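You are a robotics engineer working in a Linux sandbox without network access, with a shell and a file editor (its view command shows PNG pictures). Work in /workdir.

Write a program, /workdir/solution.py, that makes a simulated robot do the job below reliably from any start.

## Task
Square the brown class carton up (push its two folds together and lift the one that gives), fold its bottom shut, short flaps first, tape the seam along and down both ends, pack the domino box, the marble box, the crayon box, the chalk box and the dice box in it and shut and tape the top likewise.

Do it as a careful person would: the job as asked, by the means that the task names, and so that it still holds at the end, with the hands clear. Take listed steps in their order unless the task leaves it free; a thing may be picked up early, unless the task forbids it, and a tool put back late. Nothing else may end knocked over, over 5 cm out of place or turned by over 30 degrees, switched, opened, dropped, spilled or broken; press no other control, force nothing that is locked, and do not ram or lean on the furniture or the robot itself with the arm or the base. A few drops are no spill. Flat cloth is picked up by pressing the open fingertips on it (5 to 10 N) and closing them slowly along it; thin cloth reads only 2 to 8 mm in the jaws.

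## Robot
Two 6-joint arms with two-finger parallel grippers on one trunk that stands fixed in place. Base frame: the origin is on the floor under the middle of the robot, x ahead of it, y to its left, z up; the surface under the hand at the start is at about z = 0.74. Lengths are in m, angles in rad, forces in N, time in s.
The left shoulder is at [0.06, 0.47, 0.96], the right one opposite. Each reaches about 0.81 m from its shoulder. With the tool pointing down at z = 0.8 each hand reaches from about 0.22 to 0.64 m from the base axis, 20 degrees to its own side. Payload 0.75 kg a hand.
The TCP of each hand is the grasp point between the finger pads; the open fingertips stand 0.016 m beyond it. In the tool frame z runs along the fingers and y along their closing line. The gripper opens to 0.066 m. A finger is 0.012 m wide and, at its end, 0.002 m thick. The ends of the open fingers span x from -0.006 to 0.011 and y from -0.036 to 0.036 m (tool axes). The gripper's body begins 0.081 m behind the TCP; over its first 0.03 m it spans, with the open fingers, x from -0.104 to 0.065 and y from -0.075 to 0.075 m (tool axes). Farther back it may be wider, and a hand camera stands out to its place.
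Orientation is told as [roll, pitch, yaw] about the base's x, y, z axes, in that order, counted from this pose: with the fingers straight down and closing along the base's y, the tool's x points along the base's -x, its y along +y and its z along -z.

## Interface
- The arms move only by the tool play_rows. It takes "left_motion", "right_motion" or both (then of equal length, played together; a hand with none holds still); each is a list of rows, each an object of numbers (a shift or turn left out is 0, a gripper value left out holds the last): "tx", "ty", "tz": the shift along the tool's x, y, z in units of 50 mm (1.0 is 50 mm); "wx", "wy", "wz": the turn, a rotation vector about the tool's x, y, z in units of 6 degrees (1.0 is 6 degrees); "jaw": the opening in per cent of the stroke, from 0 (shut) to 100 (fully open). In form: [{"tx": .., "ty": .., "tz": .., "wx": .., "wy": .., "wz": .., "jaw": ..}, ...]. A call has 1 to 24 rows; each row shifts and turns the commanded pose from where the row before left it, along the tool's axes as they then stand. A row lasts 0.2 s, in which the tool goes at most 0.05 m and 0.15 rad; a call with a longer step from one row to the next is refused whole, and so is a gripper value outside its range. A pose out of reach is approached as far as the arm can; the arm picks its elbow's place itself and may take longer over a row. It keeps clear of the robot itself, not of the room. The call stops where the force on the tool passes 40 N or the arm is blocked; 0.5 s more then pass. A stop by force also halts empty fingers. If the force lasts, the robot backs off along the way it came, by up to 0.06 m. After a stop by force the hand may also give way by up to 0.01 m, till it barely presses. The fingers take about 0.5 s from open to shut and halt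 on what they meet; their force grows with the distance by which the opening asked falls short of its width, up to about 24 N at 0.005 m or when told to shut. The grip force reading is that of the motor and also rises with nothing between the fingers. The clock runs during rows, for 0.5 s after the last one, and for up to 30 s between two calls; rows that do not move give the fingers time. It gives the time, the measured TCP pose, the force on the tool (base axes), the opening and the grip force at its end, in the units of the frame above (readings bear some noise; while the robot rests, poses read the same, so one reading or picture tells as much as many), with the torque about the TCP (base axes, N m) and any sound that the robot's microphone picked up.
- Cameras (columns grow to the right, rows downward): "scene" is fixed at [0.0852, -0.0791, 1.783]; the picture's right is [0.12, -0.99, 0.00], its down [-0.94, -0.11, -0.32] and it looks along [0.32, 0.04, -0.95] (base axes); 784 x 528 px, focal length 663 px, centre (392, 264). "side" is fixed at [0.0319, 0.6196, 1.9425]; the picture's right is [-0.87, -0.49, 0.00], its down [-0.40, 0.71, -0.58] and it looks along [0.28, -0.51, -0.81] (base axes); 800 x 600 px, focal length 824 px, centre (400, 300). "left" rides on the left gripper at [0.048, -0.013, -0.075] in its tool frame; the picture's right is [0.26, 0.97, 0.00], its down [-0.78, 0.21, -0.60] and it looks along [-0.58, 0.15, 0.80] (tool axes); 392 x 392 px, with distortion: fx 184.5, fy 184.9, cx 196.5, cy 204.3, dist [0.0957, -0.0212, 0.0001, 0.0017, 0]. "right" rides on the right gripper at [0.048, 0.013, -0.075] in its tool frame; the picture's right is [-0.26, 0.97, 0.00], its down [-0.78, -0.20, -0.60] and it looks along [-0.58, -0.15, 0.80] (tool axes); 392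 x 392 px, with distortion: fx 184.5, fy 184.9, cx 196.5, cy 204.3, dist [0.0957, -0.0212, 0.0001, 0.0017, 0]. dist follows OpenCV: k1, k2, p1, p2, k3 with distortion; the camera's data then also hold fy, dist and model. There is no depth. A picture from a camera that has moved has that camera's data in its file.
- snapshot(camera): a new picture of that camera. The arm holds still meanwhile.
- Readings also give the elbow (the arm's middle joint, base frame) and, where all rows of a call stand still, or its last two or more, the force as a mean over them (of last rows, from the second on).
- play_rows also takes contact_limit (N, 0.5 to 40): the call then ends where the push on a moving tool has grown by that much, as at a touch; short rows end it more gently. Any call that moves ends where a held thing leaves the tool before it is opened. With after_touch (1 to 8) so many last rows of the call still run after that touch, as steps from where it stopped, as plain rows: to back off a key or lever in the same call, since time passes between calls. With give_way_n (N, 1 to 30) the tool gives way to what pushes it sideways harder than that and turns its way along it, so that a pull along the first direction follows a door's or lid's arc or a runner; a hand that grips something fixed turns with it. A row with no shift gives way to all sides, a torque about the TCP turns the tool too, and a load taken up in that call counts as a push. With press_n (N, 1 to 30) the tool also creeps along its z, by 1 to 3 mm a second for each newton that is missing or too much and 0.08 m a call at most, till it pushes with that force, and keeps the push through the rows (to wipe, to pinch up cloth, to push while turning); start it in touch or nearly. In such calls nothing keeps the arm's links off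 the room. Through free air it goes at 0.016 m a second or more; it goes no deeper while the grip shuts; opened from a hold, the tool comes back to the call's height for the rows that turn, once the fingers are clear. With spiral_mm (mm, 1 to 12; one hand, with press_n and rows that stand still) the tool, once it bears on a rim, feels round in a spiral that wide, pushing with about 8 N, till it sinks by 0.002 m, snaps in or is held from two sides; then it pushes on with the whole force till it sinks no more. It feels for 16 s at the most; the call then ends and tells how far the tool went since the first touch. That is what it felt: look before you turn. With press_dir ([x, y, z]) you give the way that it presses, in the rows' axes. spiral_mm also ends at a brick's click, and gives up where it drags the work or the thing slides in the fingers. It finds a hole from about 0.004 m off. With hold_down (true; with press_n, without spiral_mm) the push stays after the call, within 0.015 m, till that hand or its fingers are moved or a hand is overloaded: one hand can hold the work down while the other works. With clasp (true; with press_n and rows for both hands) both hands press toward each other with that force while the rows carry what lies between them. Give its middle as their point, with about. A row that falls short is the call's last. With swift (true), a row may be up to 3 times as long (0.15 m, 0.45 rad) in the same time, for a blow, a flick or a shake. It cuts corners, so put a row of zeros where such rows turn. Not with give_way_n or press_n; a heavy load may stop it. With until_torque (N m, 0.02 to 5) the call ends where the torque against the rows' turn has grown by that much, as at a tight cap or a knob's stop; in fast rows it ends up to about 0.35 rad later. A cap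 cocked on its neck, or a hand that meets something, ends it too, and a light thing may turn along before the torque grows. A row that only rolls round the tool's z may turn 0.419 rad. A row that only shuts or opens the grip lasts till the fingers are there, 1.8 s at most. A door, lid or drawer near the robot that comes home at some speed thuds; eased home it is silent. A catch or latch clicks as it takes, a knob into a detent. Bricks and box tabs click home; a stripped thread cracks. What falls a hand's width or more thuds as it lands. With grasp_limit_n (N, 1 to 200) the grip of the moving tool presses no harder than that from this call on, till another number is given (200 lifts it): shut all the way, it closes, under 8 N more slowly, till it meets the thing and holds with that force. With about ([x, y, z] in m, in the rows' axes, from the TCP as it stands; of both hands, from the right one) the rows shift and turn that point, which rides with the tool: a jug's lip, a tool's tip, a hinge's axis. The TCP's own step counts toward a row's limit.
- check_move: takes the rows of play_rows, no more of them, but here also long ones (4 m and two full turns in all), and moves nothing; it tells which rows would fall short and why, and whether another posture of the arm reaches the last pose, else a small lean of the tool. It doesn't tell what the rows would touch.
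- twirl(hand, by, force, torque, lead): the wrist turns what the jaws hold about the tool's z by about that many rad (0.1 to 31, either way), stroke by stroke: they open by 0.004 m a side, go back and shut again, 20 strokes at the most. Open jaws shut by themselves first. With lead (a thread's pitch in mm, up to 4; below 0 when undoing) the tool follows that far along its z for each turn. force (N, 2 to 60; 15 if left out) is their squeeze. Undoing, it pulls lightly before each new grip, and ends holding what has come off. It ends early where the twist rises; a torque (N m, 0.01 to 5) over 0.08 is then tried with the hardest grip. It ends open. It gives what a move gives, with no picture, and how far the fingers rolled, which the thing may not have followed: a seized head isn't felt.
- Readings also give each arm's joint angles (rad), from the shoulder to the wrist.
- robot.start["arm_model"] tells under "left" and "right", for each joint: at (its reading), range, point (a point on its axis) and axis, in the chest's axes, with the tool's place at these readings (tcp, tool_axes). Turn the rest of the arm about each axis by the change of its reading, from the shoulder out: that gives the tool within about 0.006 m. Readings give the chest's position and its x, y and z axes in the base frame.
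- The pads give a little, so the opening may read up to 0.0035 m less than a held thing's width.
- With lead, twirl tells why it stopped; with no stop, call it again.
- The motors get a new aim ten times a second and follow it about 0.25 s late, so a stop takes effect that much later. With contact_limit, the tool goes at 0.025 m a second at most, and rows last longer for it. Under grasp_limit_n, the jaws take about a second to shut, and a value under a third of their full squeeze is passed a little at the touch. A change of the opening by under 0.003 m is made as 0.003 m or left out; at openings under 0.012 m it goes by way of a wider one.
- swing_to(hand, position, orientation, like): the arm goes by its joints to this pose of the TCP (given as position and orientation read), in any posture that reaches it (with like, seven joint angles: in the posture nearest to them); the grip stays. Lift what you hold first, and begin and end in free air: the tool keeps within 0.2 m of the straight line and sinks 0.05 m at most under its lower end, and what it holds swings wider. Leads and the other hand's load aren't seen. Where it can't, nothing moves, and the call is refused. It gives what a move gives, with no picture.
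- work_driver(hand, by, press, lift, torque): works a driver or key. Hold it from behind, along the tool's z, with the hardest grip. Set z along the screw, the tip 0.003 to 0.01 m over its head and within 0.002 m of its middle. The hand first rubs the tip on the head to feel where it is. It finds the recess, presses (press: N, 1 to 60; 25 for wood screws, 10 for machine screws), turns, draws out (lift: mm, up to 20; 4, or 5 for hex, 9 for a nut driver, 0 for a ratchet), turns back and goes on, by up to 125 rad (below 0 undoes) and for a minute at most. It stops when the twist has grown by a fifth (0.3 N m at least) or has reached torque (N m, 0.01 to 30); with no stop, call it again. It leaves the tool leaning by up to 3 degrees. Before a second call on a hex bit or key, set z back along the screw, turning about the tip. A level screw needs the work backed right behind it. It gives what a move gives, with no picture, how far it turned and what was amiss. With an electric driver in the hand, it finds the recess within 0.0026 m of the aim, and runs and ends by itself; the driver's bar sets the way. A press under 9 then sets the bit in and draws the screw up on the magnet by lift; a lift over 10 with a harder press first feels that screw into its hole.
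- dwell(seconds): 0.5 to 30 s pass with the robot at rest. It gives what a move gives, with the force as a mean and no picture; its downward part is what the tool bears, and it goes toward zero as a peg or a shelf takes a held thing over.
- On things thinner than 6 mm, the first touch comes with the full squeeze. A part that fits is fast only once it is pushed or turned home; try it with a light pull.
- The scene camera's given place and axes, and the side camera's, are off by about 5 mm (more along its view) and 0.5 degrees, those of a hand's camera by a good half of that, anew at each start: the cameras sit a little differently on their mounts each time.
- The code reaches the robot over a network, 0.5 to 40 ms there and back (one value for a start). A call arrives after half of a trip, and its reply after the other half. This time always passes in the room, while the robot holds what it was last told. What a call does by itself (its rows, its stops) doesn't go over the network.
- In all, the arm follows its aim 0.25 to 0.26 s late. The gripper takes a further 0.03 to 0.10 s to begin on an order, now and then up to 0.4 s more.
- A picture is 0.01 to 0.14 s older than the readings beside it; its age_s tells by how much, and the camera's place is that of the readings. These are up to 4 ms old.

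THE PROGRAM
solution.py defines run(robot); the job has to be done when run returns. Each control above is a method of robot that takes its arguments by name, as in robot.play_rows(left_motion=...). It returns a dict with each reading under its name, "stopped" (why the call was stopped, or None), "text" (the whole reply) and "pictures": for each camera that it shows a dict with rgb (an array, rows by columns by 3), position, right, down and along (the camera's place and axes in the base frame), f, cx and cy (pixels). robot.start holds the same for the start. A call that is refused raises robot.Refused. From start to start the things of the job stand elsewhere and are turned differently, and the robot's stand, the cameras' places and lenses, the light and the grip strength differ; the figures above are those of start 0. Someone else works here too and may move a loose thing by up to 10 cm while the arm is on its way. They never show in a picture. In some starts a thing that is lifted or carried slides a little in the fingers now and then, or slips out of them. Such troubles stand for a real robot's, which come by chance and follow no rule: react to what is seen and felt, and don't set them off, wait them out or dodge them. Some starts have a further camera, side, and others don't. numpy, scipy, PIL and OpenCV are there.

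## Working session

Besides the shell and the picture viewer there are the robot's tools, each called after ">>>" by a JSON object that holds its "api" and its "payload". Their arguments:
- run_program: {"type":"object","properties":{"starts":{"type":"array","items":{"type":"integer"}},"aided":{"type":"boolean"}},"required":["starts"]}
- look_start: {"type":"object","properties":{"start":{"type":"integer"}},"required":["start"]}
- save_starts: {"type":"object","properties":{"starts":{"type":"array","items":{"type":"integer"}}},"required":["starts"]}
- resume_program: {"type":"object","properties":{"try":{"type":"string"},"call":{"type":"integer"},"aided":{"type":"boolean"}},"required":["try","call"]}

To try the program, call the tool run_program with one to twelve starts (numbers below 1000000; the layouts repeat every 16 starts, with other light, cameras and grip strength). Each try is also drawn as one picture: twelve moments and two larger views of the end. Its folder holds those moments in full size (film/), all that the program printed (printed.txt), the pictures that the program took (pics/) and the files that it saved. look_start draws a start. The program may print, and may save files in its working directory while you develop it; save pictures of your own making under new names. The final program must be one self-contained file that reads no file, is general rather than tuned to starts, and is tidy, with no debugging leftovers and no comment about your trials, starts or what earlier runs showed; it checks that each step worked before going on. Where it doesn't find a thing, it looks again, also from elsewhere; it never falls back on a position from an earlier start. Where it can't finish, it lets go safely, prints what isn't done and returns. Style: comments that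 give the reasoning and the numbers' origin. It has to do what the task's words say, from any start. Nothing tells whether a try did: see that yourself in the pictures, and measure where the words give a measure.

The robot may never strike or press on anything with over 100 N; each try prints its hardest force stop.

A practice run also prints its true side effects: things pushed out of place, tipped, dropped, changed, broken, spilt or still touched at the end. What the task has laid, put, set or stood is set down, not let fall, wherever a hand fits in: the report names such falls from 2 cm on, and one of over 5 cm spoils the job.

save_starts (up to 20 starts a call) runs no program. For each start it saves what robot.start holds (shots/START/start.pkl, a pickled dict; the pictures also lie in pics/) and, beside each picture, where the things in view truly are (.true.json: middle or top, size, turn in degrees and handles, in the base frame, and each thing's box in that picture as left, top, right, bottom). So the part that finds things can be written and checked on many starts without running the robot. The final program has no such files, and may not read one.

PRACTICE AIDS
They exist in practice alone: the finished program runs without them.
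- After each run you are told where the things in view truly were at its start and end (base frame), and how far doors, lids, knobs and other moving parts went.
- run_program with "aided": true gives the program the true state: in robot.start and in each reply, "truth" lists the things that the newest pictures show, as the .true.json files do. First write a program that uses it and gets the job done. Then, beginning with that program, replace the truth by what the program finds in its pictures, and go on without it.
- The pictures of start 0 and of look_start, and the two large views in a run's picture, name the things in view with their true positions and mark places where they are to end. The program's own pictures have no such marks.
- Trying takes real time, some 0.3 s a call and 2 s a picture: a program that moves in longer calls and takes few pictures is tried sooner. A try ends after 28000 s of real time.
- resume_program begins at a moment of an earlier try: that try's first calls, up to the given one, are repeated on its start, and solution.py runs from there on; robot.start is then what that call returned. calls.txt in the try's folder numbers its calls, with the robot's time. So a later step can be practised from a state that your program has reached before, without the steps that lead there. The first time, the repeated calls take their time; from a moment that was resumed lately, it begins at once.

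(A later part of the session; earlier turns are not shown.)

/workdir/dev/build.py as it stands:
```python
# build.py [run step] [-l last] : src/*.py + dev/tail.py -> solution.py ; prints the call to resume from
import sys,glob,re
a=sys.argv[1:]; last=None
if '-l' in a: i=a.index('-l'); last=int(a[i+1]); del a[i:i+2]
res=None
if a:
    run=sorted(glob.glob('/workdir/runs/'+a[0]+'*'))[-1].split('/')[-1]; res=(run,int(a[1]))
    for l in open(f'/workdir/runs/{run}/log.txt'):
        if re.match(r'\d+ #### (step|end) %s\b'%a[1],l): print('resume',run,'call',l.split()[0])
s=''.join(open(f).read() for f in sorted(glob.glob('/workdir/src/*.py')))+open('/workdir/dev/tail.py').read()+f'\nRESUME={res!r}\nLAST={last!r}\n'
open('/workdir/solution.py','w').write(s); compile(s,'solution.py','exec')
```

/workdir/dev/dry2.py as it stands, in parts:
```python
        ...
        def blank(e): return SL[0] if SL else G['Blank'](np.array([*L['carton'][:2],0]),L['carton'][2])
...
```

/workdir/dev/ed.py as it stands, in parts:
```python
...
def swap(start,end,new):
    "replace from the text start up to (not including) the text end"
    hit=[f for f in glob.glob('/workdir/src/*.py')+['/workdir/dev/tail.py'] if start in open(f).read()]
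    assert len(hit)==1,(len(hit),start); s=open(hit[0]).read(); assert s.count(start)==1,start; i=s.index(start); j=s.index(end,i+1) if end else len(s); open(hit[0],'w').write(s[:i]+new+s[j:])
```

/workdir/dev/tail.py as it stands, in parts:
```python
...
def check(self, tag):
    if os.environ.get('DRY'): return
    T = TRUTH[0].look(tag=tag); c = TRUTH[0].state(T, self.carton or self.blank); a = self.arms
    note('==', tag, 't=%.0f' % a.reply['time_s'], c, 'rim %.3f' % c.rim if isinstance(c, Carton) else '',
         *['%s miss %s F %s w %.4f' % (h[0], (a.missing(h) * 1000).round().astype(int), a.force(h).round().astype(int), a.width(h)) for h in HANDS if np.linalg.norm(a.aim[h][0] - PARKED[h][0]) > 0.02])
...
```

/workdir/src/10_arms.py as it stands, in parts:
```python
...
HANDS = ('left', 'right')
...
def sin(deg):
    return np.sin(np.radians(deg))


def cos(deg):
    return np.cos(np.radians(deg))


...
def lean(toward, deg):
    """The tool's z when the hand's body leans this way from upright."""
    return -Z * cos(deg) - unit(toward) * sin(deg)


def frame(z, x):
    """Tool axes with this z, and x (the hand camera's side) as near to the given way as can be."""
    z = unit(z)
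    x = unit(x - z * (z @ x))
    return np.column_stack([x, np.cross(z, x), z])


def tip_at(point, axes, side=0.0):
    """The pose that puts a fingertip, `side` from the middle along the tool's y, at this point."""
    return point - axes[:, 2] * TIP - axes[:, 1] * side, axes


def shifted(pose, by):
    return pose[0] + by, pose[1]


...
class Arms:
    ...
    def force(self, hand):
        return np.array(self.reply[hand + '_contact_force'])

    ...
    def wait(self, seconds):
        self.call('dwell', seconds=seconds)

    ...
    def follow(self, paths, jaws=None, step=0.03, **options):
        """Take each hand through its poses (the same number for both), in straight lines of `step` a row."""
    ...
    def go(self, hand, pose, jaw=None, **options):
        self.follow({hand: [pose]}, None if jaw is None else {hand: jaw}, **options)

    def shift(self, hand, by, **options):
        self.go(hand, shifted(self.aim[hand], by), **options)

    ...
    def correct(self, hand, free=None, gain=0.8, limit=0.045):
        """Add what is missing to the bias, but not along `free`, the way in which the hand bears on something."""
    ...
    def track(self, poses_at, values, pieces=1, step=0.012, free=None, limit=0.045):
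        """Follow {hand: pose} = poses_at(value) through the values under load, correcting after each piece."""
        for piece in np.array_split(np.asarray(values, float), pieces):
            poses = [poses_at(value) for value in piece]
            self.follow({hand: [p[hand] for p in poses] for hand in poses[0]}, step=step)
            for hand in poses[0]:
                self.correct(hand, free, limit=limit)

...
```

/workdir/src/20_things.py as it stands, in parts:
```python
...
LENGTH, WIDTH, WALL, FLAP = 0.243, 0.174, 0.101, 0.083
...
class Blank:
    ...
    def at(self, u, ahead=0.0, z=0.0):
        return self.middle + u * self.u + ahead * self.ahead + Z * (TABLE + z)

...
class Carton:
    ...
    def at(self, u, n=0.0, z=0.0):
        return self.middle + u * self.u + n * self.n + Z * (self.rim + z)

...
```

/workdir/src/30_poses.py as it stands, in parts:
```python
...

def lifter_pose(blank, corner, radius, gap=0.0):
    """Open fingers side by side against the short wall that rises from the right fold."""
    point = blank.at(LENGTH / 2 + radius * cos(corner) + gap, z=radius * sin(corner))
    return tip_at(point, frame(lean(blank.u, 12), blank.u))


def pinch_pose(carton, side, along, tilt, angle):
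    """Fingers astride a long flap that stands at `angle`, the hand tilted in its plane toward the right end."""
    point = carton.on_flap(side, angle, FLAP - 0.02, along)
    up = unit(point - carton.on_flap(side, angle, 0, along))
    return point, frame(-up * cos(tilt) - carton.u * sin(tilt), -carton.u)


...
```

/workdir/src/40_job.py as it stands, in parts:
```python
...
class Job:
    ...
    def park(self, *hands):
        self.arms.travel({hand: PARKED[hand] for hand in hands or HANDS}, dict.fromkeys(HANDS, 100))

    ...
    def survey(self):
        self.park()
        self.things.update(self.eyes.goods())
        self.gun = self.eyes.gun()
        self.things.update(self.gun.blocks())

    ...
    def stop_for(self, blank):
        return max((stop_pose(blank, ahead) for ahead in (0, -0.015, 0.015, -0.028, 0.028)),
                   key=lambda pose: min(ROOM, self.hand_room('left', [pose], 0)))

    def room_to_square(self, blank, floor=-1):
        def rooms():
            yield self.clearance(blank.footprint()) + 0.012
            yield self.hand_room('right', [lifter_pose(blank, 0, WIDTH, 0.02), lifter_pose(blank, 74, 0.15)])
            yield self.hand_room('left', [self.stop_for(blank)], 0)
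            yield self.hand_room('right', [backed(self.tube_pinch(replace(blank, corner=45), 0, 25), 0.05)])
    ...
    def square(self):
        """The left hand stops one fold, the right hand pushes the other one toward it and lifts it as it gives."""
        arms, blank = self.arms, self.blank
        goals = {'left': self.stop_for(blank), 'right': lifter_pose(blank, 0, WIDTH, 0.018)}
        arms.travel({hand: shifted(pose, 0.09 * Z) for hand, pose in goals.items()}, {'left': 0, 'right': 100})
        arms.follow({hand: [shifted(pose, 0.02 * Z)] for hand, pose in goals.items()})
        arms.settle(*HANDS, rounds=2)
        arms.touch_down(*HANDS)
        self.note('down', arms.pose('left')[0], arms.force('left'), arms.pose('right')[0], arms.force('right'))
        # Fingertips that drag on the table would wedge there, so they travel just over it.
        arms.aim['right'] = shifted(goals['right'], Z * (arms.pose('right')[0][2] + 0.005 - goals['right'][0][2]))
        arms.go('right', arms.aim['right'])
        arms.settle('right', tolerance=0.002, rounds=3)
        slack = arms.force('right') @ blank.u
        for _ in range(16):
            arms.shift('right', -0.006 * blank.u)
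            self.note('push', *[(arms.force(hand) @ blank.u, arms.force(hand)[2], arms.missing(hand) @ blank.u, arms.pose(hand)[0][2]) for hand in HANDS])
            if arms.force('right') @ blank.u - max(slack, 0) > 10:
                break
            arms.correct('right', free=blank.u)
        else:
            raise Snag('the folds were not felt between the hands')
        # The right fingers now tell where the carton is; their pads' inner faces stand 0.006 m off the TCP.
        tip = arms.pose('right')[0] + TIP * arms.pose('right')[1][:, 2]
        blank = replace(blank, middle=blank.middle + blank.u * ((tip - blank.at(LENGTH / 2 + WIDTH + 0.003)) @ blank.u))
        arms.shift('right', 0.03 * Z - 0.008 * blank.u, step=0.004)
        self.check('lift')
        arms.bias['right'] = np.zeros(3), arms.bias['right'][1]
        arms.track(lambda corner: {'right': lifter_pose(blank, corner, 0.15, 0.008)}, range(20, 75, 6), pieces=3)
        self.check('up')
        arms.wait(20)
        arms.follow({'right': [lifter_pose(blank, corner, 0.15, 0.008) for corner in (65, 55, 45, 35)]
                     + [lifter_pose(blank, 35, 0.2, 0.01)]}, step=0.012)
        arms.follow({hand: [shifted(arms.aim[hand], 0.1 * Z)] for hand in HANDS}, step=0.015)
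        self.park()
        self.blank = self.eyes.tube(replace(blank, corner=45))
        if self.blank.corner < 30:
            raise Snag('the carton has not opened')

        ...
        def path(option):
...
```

View /workdir/v/m.png

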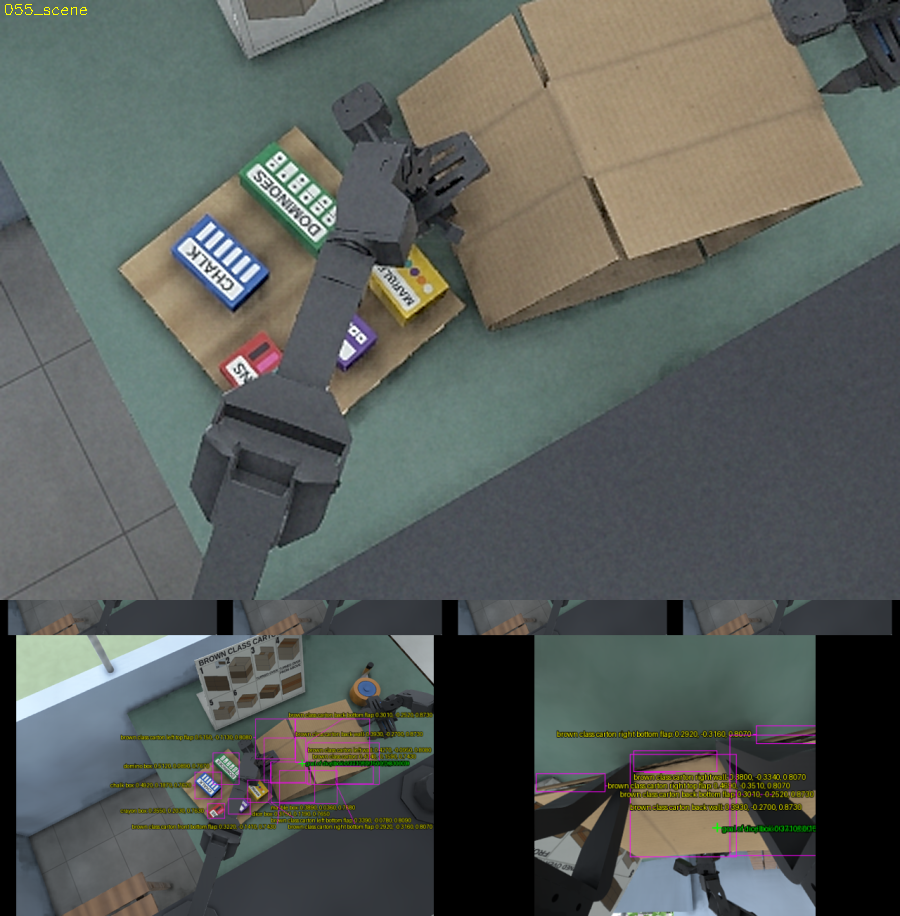

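```bash
cd /workdir; python3 - <<'E'
import sys; sys.path.insert(0,'/workdir/dev'); from ed import *
sub("""            arms.correct('right', free=blank.u)
""","""            arms.correct('right', free=blank.u)
            arms.correct('left', free=Z, gain=0.6)
""")
sub("            arms.shift('right', -0.006 * blank.u)\n","            arms.follow({'left': [arms.aim['left']], 'right': [shifted(arms.aim['right'], -0.007 * blank.u)]})\n")
sub("""        arms.track(lambda corner: {'right': lifter_pose(blank, corner, 0.15, 0.008)}, range(20, 75, 6), pieces=3)
""","""        for c in range(20, 75, 6):
            arms.track(lambda corner: {'right': lifter_pose(blank, corner, 0.15, 0.008)}, [c]); self.check(c)
""")
sub("(0, -0.015, 0.015, -0.028, 0.028)","(0, -0.015, 0.015)")
E
python3 dev/build.py 058 2 -l 3
```

```text
resume 058_start12 call 16
```

>>> {"api": "resume_program", "payload": {"try": "058_start12", "call": 16, "aided": true}}

```text
start 12: the program ran to its end; ended at 55 s after 37 calls; force stops 0; side effects: class carton right is still touched; class carton back is still touched; class carton left is still touched; picture: runs/059_start12/film.png
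truly, at the start (base frame, m): domino box middle [0.512, 0.089, 0.767], turned 15.0 degrees; brown class carton inside top [0.352, -0.153, 0.828], turned -101.0 degrees; marble box middle [0.389, 0.036, 0.768], turned 8.0 degrees; crayon box middle [0.355, 0.203, 0.763], turned 10.0 degrees; chalk box middle [0.492, 0.187, 0.762], turned 17.0 degrees; dice box middle [0.375, 0.119, 0.765], turned 14.0 degrees; brown class carton left wall middle [0.402, -0.128, 0.749], turned to 2.0 degrees (shut 90.0, open 0.0); brown class carton left bottom flap middle [0.314, -0.11, 0.749], turned to 0.0 degrees (shut 90.0, open 0.0); brown class carton front bottom flap middle [0.304, -0.144, 0.742], turned to 0.0 degrees (shut 90.0, open 0.0); brown class carton left top flap middle [0.491, -0.145, 0.749], turned to 0.0 degrees (shut 90.0, open 0.0); brown class carton back wall middle [0.363, -0.329, 0.752], turned to 178.0 degrees (shut 90.0, open 0.0); brown class carton front top flap middle [0.488, -0.18, 0.742], turned to 0.0 degrees (shut 90.0, open 0.0); brown class carton back bottom flap middle [0.27, -0.31, 0.752], turned to 0.0 degrees (shut 90.0, open 0.0); brown class carton back top flap middle [0.455, -0.347, 0.752], turned to 0.0 degrees (shut 90.0, open 0.0); brown class carton right wall middle [0.356, -0.363, 0.745], turned to 2.0 degrees (shut 90.0, open 0.0); brown class carton right bottom flap middle [0.267, -0.346, 0.745], turned to -0.0 degrees (shut 90.0, open 0.0)
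truly, at the end (base frame, m): brown class carton middle [0.406, -0.158, 0.744], turned -101.0 degrees; domino box middle [0.512, 0.089, 0.767], turned 15.0 degrees; brown class carton inside top [0.363, -0.148, 0.831], turned -101.0 degrees; marble box middle [0.389, 0.036, 0.768], turned 8.0 degrees; crayon box middle [0.355, 0.203, 0.763], turned 10.0 degrees; chalk box middle [0.492, 0.187, 0.762], turned 17.0 degrees; dice box middle [0.375, 0.119, 0.765], turned 14.0 degrees; brown class carton left wall middle [0.416, -0.111, 0.788], turned to 29.1 degrees (shut 90.0, open 0.0); brown class carton right wall middle [0.368, -0.349, 0.789], turned to 29.1 degrees (shut 90.0, open 0.0); brown class carton left bottom flap middle [0.327, -0.094, 0.788], turned to 0.0 degrees (shut 90.0, open 0.0); brown class carton back wall middle [0.378, -0.302, 0.833], turned to 150.9 degrees (shut 90.0, open 0.0); brown class carton left top flap middle [0.504, -0.129, 0.788], turned to 0.0 degrees (shut 90.0, open 0.0); brown class carton right top flap middle [0.457, -0.366, 0.789], turned to 0.1 degrees (shut 90.0, open 0.0); brown class carton right bottom flap middle [0.28, -0.331, 0.789], turned to 0.1 degrees (shut 90.0, open 0.0); brown class carton back top flap middle [0.47, -0.32, 0.833], turned to 0.0 degrees (shut 90.0, open 0.0); brown class carton front bottom flap middle [0.314, -0.14, 0.744], turned to 0.1 degrees (shut 90.0, open 0.0)
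truly, parts that move: brown class carton left wall turns from 90 (shut) to 0 (open) degrees: 2 at the start, 2 to 29.2 on the way, 29.1 at the end; brown class carton left bottom flap turns from 90 (shut) to 0 (open) degrees: 0 at the start, 0 to 0 on the way, 0 at the end; brown class carton front bottom flap turns from 90 (shut) to 0 (open) degrees: 0 at the start, 0 to 0.1 on the way, 0.1 at the end; brown class carton left top flap turns from 90 (shut) to 0 (open) degrees: 0 at the start, 0 to 0 on the way, 0 at the end; brown class carton back wall turns from 90 (shut) to 0 (open) degrees: 178 at the start, 150.8 to 178 on the way, 150.9 at the end; brown class carton front top flap turns from 90 (shut) to 0 (open) degrees: 0 at the start, 0 to 0 on the way, 0 at the end; brown class carton back bottom flap turns from 90 (shut) to 0 (open) degrees: 0 at the start, 0 to 0 on the way, 0 at the end; brown class carton back top flap turns from 90 (shut) to 0 (open) degrees: 0 at the start, 0 to 0 on the way, 0 at the end
failed 2 Snag('stopped in row 2 (right hand): the arm was blocked (hand on something outside); the commanded pose is now the measured one')
```

```bash
cd /workdir; for r in runs/059*; do echo $r; cut -c1-170 $r/log.txt; done
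```

```text
runs/059_start12
16 #### step 2 square t=23
29 down [ 0.402 -0.058  0.754] [-6.5  9.6  8.2] [ 0.337 -0.509  0.758] [-0.7 -0.8  5.5]
34 push (-6.149 6.700 -0.000 0.754) (0.016 -1.600 -0.002 0.764)
35 push (-3.740 7.700 -0.000 0.754) (0.455 -1.600 -0.002 0.764)
36 push (-3.867 12.200 -0.000 0.754) (0.571 -0.700 -0.001 0.763)
37 push (-1.982 10.600 -0.000 0.754) (0.556 -1.200 -0.002 0.763)
38 push (-3.599 5.400 -0.000 0.754) (-0.011 -0.900 -0.001 0.763)
39 push (2.156 8.400 -0.000 0.754) (0.118 -0.400 -0.002 0.763)
40 push (1.390 9.000 -0.000 0.754) (3.593 -0.300 -0.007 0.763)
41 push (-2.391 7.900 0.002 0.754) (6.478 -0.800 -0.011 0.763)
42 push (-7.005 7.400 0.007 0.754) (7.467 0.400 -0.012 0.763)
43 push (-8.304 10.700 0.010 0.754) (11.017 1.400 -0.017 0.763)
45 == lift t=51 B(0.400,-0.162 y-100.8 c10)  l miss [-13 -11  -6] F [1 9 8] w 0.0000 r miss [ 5 19  5] F [ -2 -12  -1] w 0.0661
47 == 20 t=52 B(0.402,-0.160 y-101.2 c15)  l miss [-15 -13  -6] F [ 0 11 11] w 0.0000 r miss [ 3 17  6] F [ -3 -13   0] w 0.0661
49 == 26 t=53 B(0.406,-0.156 y-101.7 c21)  l miss [-21 -17  -6] F [ 0 11  8] w 0.0000 r miss [-1 13  0] F [ -5 -19   3] w 0.0661
51 == 32 t=54 B(0.406,-0.156 y-101.7 c27)  l miss [-21 -17  -6] F [-1 14 11] w 0.0000 r miss [-2 14 -1] F [ -8 -27  10] w 0.0661
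52   !! stopped in row 2 (right hand): the arm was blocked (hand on something outside); the commanded pose is now the measured one
52 FAILED Snag('stopped in row 2 (right hand): the arm was blocked (hand on something outside); the commanded pose is now the measured one') play:248 < follow:226 < track
53 == failed t=55 B(0.407,-0.156 y-101.4 c29)  l miss [-21 -19  -6] F [-3  4  2] w 0.0000 r miss [0 0 0] F [-1 -3  1] w 0.0661
```

```bash
cd /workdir; python3 - <<'E'
import sys; sys.path.insert(0,'/workdir/dev'); from ed import *
swap("def lifter_pose(","def pinch_pose",'''def lifter_pose(blank, corner, gap=0.018):
    """Open fingers side by side at the right fold, which rises on an arc as the carton opens to `corner`."""
    point = blank.at(LENGTH / 2 + WIDTH * cos(corner) + gap, z=WIDTH * sin(corner))
    return tip_at(point, frame(lean(blank.u, 15), blank.u))


''')
sub("[lifter_pose(blank, 0, WIDTH, 0.02), lifter_pose(blank, 74, 0.15)]","[lifter_pose(blank, 0), lifter_pose(blank, 70)]")
sub("lifter_pose(blank, 0, WIDTH, 0.018)","lifter_pose(blank, 0)")
swap("        # The right fingers now tell","        arms.follow({hand: [shifted(arms.aim[hand], 0.1 * Z)]",'''        # The fingers rise with the fold, for it would bind if it had to slide on them, and ease off if the push grows.
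        offset = arms.aim['right'][0] - goals['right'][0]
        for corner in range(5, 71, 5):
            arms.go('right', shifted(lifter_pose(blank, corner), offset), step=0.008)
            arms.correct('right', free=blank.u, gain=0.6)
            offset = offset + blank.u * np.clip(0.001 * (arms.force('right') @ blank.u - 12), 0, 0.008) - Z * 0.0006
            if corner % 10 == 0: self.check(corner)
        arms.wait(20)
        arms.follow({'right': [shifted(lifter_pose(blank, corner), offset) for corner in (60, 50, 40)]
                     + [shifted(lifter_pose(blank, 40, 0.05), offset)]}, step=0.012)
''')
E
python3 dev/build.py 058 2
```

```text
resume 058_start12 call 16
```

>>> {"api": "resume_program", "payload": {"try": "058_start12", "call": 16, "aided": true}}

```text
start 12: the program ran to its end; ended at 93 s after 59 calls; force stops 0; side effects: none; picture: runs/060_start12/film.png
truly, at the start (base frame, m): domino box middle [0.512, 0.089, 0.767], turned 15.0 degrees; brown class carton inside top [0.352, -0.153, 0.828], turned -101.0 degrees; marble box middle [0.389, 0.036, 0.768], turned 8.0 degrees; crayon box middle [0.355, 0.203, 0.763], turned 10.0 degrees; chalk box middle [0.492, 0.187, 0.762], turned 17.0 degrees; dice box middle [0.375, 0.119, 0.765], turned 14.0 degrees; brown class carton left wall middle [0.402, -0.128, 0.749], turned to 2.0 degrees (shut 90.0, open 0.0); brown class carton left bottom flap middle [0.314, -0.11, 0.749], turned to 0.0 degrees (shut 90.0, open 0.0); brown class carton front bottom flap middle [0.304, -0.144, 0.742], turned to 0.0 degrees (shut 90.0, open 0.0); brown class carton left top flap middle [0.491, -0.145, 0.749], turned to 0.0 degrees (shut 90.0, open 0.0); brown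 class carton back wall middle [0.363, -0.329, 0.752], turned to 178.0 degrees (shut 90.0, open 0.0); brown class carton front top flap middle [0.488, -0.18, 0.742], turned to 0.0 degrees (shut 90.0, open 0.0); brown class carton back bottom flap middle [0.27, -0.31, 0.752], turned to 0.0 degrees (shut 90.0, open 0.0); brown class carton back top flap middle [0.455, -0.347, 0.752], turned to 0.0 degrees (shut 90.0, open 0.0); brown class carton right wall middle [0.356, -0.363, 0.745], turned to 2.0 degrees (shut 90.0, open 0.0); brown class carton right bottom flap middle [0.267, -0.346, 0.745], turned to -0.0 degrees (shut 90.0, open 0.0)
truly, at the end (base frame, m): brown class carton middle [0.387, -0.178, 0.742], turned -95.0 degrees; domino box middle [0.512, 0.089, 0.767], turned 15.0 degrees; brown class carton inside top [0.343, -0.174, 0.828], turned -95.0 degrees; marble box middle [0.389, 0.036, 0.768], turned 8.0 degrees; crayon box middle [0.355, 0.203, 0.763], turned 10.0 degrees; chalk box middle [0.492, 0.187, 0.762], turned 17.0 degrees; dice box middle [0.375, 0.119, 0.765], turned 14.0 degrees; brown class carton right bottom flap middle [0.281, -0.369, 0.774], turned to 0.1 degrees (shut 90.0, open 0.0); brown class carton back bottom flap middle [0.281, -0.327, 0.809], turned to 0.0 degrees (shut 90.0, open 0.0); brown class carton right wall middle [0.371, -0.377, 0.774], turned to 22.0 degrees (shut 90.0, open 0.0); brown class carton back wall middle [0.374, -0.335, 0.809], turned to 158.0 degrees (shut 90.0, open 0.0)
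truly, parts that move: brown class carton left wall turns from 90 (shut) to 0 (open) degrees: 2 at the start, 2 to 71.9 on the way, 22 at the end; brown class carton left bottom flap turns from 90 (shut) to 0 (open) degrees: 0 at the start, 0 to 0 on the way, 0 at the end; brown class carton front bottom flap turns from 90 (shut) to 0 (open) degrees: 0 at the start, 0 to 0.4 on the way, 0.4 at the end; brown class carton left top flap turns from 90 (shut) to 0 (open) degrees: 0 at the start, 0 to 0 on the way, 0 at the end; brown class carton back wall turns from 90 (shut) to 0 (open) degrees: 178 at the start, 108.1 to 178 on the way, 158 at the end; brown class carton front top flap turns from 90 (shut) to 0 (open) degrees: 0 at the start, 0 to 0 on the way, 0 at the end; brown class carton back bottom flap turns from 90 (shut) to 0 (open) degrees: 0 at the start, 0 to 0 on the way, 0 at the end; brown class carton back top flap turns from 90 (shut) to 0 (open) degrees: 0 at the start, 0 to 0 on the way, 0 at the end
failed 2 Snag('the carton has not opened')
```

```bash
cd /workdir; for r in runs/060*; do echo $r; grep -v push $r/log.txt | cut -c1-190 ; done
```

```text
runs/060_start12
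16 #### step 2 square t=23
28 down [ 0.402 -0.058  0.754] [-4.   6.5  5.8] [ 0.337 -0.51   0.758] [-3.8  0.5 11.9]
44 == 10 t=49 B(0.400,-0.165 y-100.5 c11)  l miss [-11  -9  -3] F [ 2  6 10] w 0.0000 r miss [ 2 15  1] F [ -2 -10  -1] w 0.0661
47 == 20 t=51 B(0.400,-0.165 y-100.3 c21)  l miss [-11  -9  -3] F [ 1  6 10] w 0.0000 r miss [ 2 15  0] F [ -2 -10   0] w 0.0661
50 == 30 t=53 B(0.400,-0.166 y-100.4 c32)  l miss [-11  -9  -3] F [ 0  5 10] w 0.0000 r miss [ 1 16 -1] F [ 0 -9  1] w 0.0661
53 == 40 t=55 B(0.400,-0.166 y-100.4 c41)  l miss [-11  -9  -3] F [ 2  6 10] w 0.0000 r miss [ 1 16 -1] F [ -3 -10   3] w 0.0661
56 == 50 t=57 B(0.400,-0.167 y-100.4 c51)  l miss [-11  -9  -3] F [2 6 9] w 0.0000 r miss [ 0 18 -1] F [ -2 -10   8] w 0.0661
59 == 60 t=59 B(0.400,-0.168 y-100.4 c63)  l miss [-11  -9  -3] F [2 5 8] w 0.0000 r miss [ 1 16 -3] F [-3 -8 12] w 0.0658
62 == 70 t=61 B(0.400,-0.169 y-100.7 c72)  l miss [-11  -9  -3] F [2 8 6] w 0.0000 r miss [-1 20 -2] F [ -5 -13  16] w 0.0661
71 eyes tube B(0.387,-0.175 y-94.6 c22)
71 FAILED Snag('the carton has not opened') square:676 < run:990
75 == failed t=93 B(0.387,-0.175 y-94.6 c22) 
```

```bash
cd /workdir; python3 - <<'E'
import sys; sys.path.insert(0,'/workdir/dev'); from ed import *
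swap("        arms.follow({'right': [shifted(lifter_pose(blank, corner), offset) for corner in (60","        self.park()\n        self.blank = self.eyes.tube",'''        self.check('held')
        arms.shift('right', 0.03 * blank.u, step=0.008)
        self.check('eased')
        arms.shift('right', 0.04 * blank.u, step=0.008)
        self.check('eased')
        arms.shift('right', 0.06 * blank.u, step=0.008)
        self.check('free')
        arms.follow({hand: [shifted(arms.aim[hand], 0.1 * Z)] for hand in HANDS}, step=0.015)
''')
sub(" - Z * 0.0006","")
sub("            if corner % 10 == 0: self.check(corner)\n","")
E
python3 dev/build.py 058 2; grep "^6[2-9]\|^7" runs/060_start12/calls.txt | tr '\n' ';'; ls runs/060_start12/film
```

```text
resume 058_start12 call 16
7 12.3 s play_rows;62 60.6 s snapshot;63 81.1 s dwell;64 84.0 s play_rows;65 86.0 s play_rows;66 91.4 s play_rows;67 92.7 s play_rows;68 92.7 s snapshot;69 92.8 s snapshot;70 92.8 s snapshot;71 92.8 s snapshot;72 92.8 s snapshot;73 92.8 s snapshot;74 92.9 s snapshot;75 92.9 s snapshot;00_23s.png
01_28s.png
02_34s.png
03_44s.png
04_49s.png
05_53s.png
06_55s.png
07_59s.png
08_61s.png
09_91s.png
10_93s.png
11_93s.png
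```

>>> {"api": "resume_program", "payload": {"try": "058_start12", "call": 16, "aided": true}}

```text
start 12: the program ran to its end; ended at 96 s after 59 calls; force stops 0; side effects: none; picture: runs/061_start12/film.png
truly, at the start (base frame, m): domino box middle [0.512, 0.089, 0.767], turned 15.0 degrees; brown class carton inside top [0.352, -0.153, 0.828], turned -101.0 degrees; marble box middle [0.389, 0.036, 0.768], turned 8.0 degrees; crayon box middle [0.355, 0.203, 0.763], turned 10.0 degrees; chalk box middle [0.492, 0.187, 0.762], turned 17.0 degrees; dice box middle [0.375, 0.119, 0.765], turned 14.0 degrees; brown class carton left wall middle [0.402, -0.128, 0.749], turned to 2.0 degrees (shut 90.0, open 0.0); brown class carton left bottom flap middle [0.314, -0.11, 0.749], turned to 0.0 degrees (shut 90.0, open 0.0); brown class carton front bottom flap middle [0.304, -0.144, 0.742], turned to 0.0 degrees (shut 90.0, open 0.0); brown class carton left top flap middle [0.491, -0.145, 0.749], turned to 0.0 degrees (shut 90.0, open 0.0); brown class carton back wall middle [0.363, -0.329, 0.752], turned to 178.0 degrees (shut 90.0, open 0.0); brown class carton front top flap middle [0.488, -0.18, 0.742], turned to 0.0 degrees (shut 90.0, open 0.0); brown class carton back bottom flap middle [0.27, -0.31, 0.752], turned to 0.0 degrees (shut 90.0, open 0.0); brown class carton back top flap middle [0.455, -0.347, 0.752], turned to 0.0 degrees (shut 90.0, open 0.0); brown class carton right wall middle [0.356, -0.363, 0.745], turned to 2.0 degrees (shut 90.0, open 0.0); brown class carton right bottom flap middle [0.267, -0.346, 0.745], turned to -0.0 degrees (shut 90.0, open 0.0)
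truly, at the end (base frame, m): brown class carton middle [0.391, -0.179, 0.742], turned -95.0 degrees; domino box middle [0.512, 0.089, 0.767], turned 15.0 degrees; brown class carton inside top [0.346, -0.175, 0.828], turned -95.0 degrees; marble box middle [0.389, 0.036, 0.768], turned 8.0 degrees; crayon box middle [0.355, 0.203, 0.763], turned 10.0 degrees; chalk box middle [0.492, 0.187, 0.762], turned 17.0 degrees; dice box middle [0.375, 0.119, 0.765], turned 14.0 degrees; brown class carton right bottom flap middle [0.283, -0.371, 0.77], turned to 0.0 degrees (shut 90.0, open 0.0); brown class carton back bottom flap middle [0.283, -0.33, 0.802], turned to 0.0 degrees (shut 90.0, open 0.0)
truly, parts that move: brown class carton left wall turns from 90 (shut) to 0 (open) degrees: 2 at the start, 2 to 70.2 on the way, 19.4 at the end; brown class carton left bottom flap turns from 90 (shut) to 0 (open) degrees: 0 at the start, 0 to 0 on the way, 0 at the end; brown class carton front bottom flap turns from 90 (shut) to 0 (open) degrees: 0 at the start, 0 to 0.1 on the way, 0.1 at the end; brown class carton left top flap turns from 90 (shut) to 0 (open) degrees: 0 at the start, 0 to 0 on the way, 0 at the end; brown class carton back wall turns from 90 (shut) to 0 (open) degrees: 178 at the start, 109.8 to 178 on the way, 160.6 at the end; brown class carton front top flap turns from 90 (shut) to 0 (open) degrees: 0 at the start, 0 to 0.1 on the way, 0.1 at the end; brown class carton back bottom flap turns from 90 (shut) to 0 (open) degrees: 0 at the start, 0 to 0 on the way, 0 at the end; brown class carton back top flap turns from 90 (shut) to 0 (open) degrees: 0 at the start, 0 to 0 on the way, 0 at the end
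failed 2 Snag('the carton has not opened')
```

```bash
cd /workdir; for r in runs/061*; do echo $r; grep -v push $r/log.txt | cut -c1-190 ; done
```

```text
runs/061_start12
16 #### step 2 square t=23
28 down [ 0.402 -0.058  0.754] [-4.3  7.3  6.3] [ 0.337 -0.51   0.758] [-1.7 -0.2 10.2]
58 == held t=82 B(0.402,-0.169 y-100.7 c70)  l miss [-13  -9  -3] F [ 0 10  9] w 0.0000 r miss [-3 18 -3] F [-2 -8  0] w 0.0661
60 == eased t=84 B(0.402,-0.167 y-100.4 c62)  l miss [-13  -9  -3] F [0 8 9] w 0.0000 r miss [ 0  4 -1] F [ 3  1 -1] w 0.0661
62 == eased t=85 B(0.403,-0.167 y-100.5 c19)  l miss [-13  -9  -3] F [0 8 9] w 0.0000 r miss [1 2 0] F [ 3  0 -1] w 0.0661
64 == free t=87 B(0.403,-0.167 y-100.5 c19)  l miss [-13  -9  -3] F [0 8 7] w 0.0000 r miss [ 1  2 -1] F [2 0 0] w 0.0661
71 eyes tube B(0.390,-0.176 y-95.1 c19)
71 FAILED Snag('the carton has not opened') square:680 < run:994
75 == failed t=96 B(0.390,-0.176 y-95.1 c19) 
```

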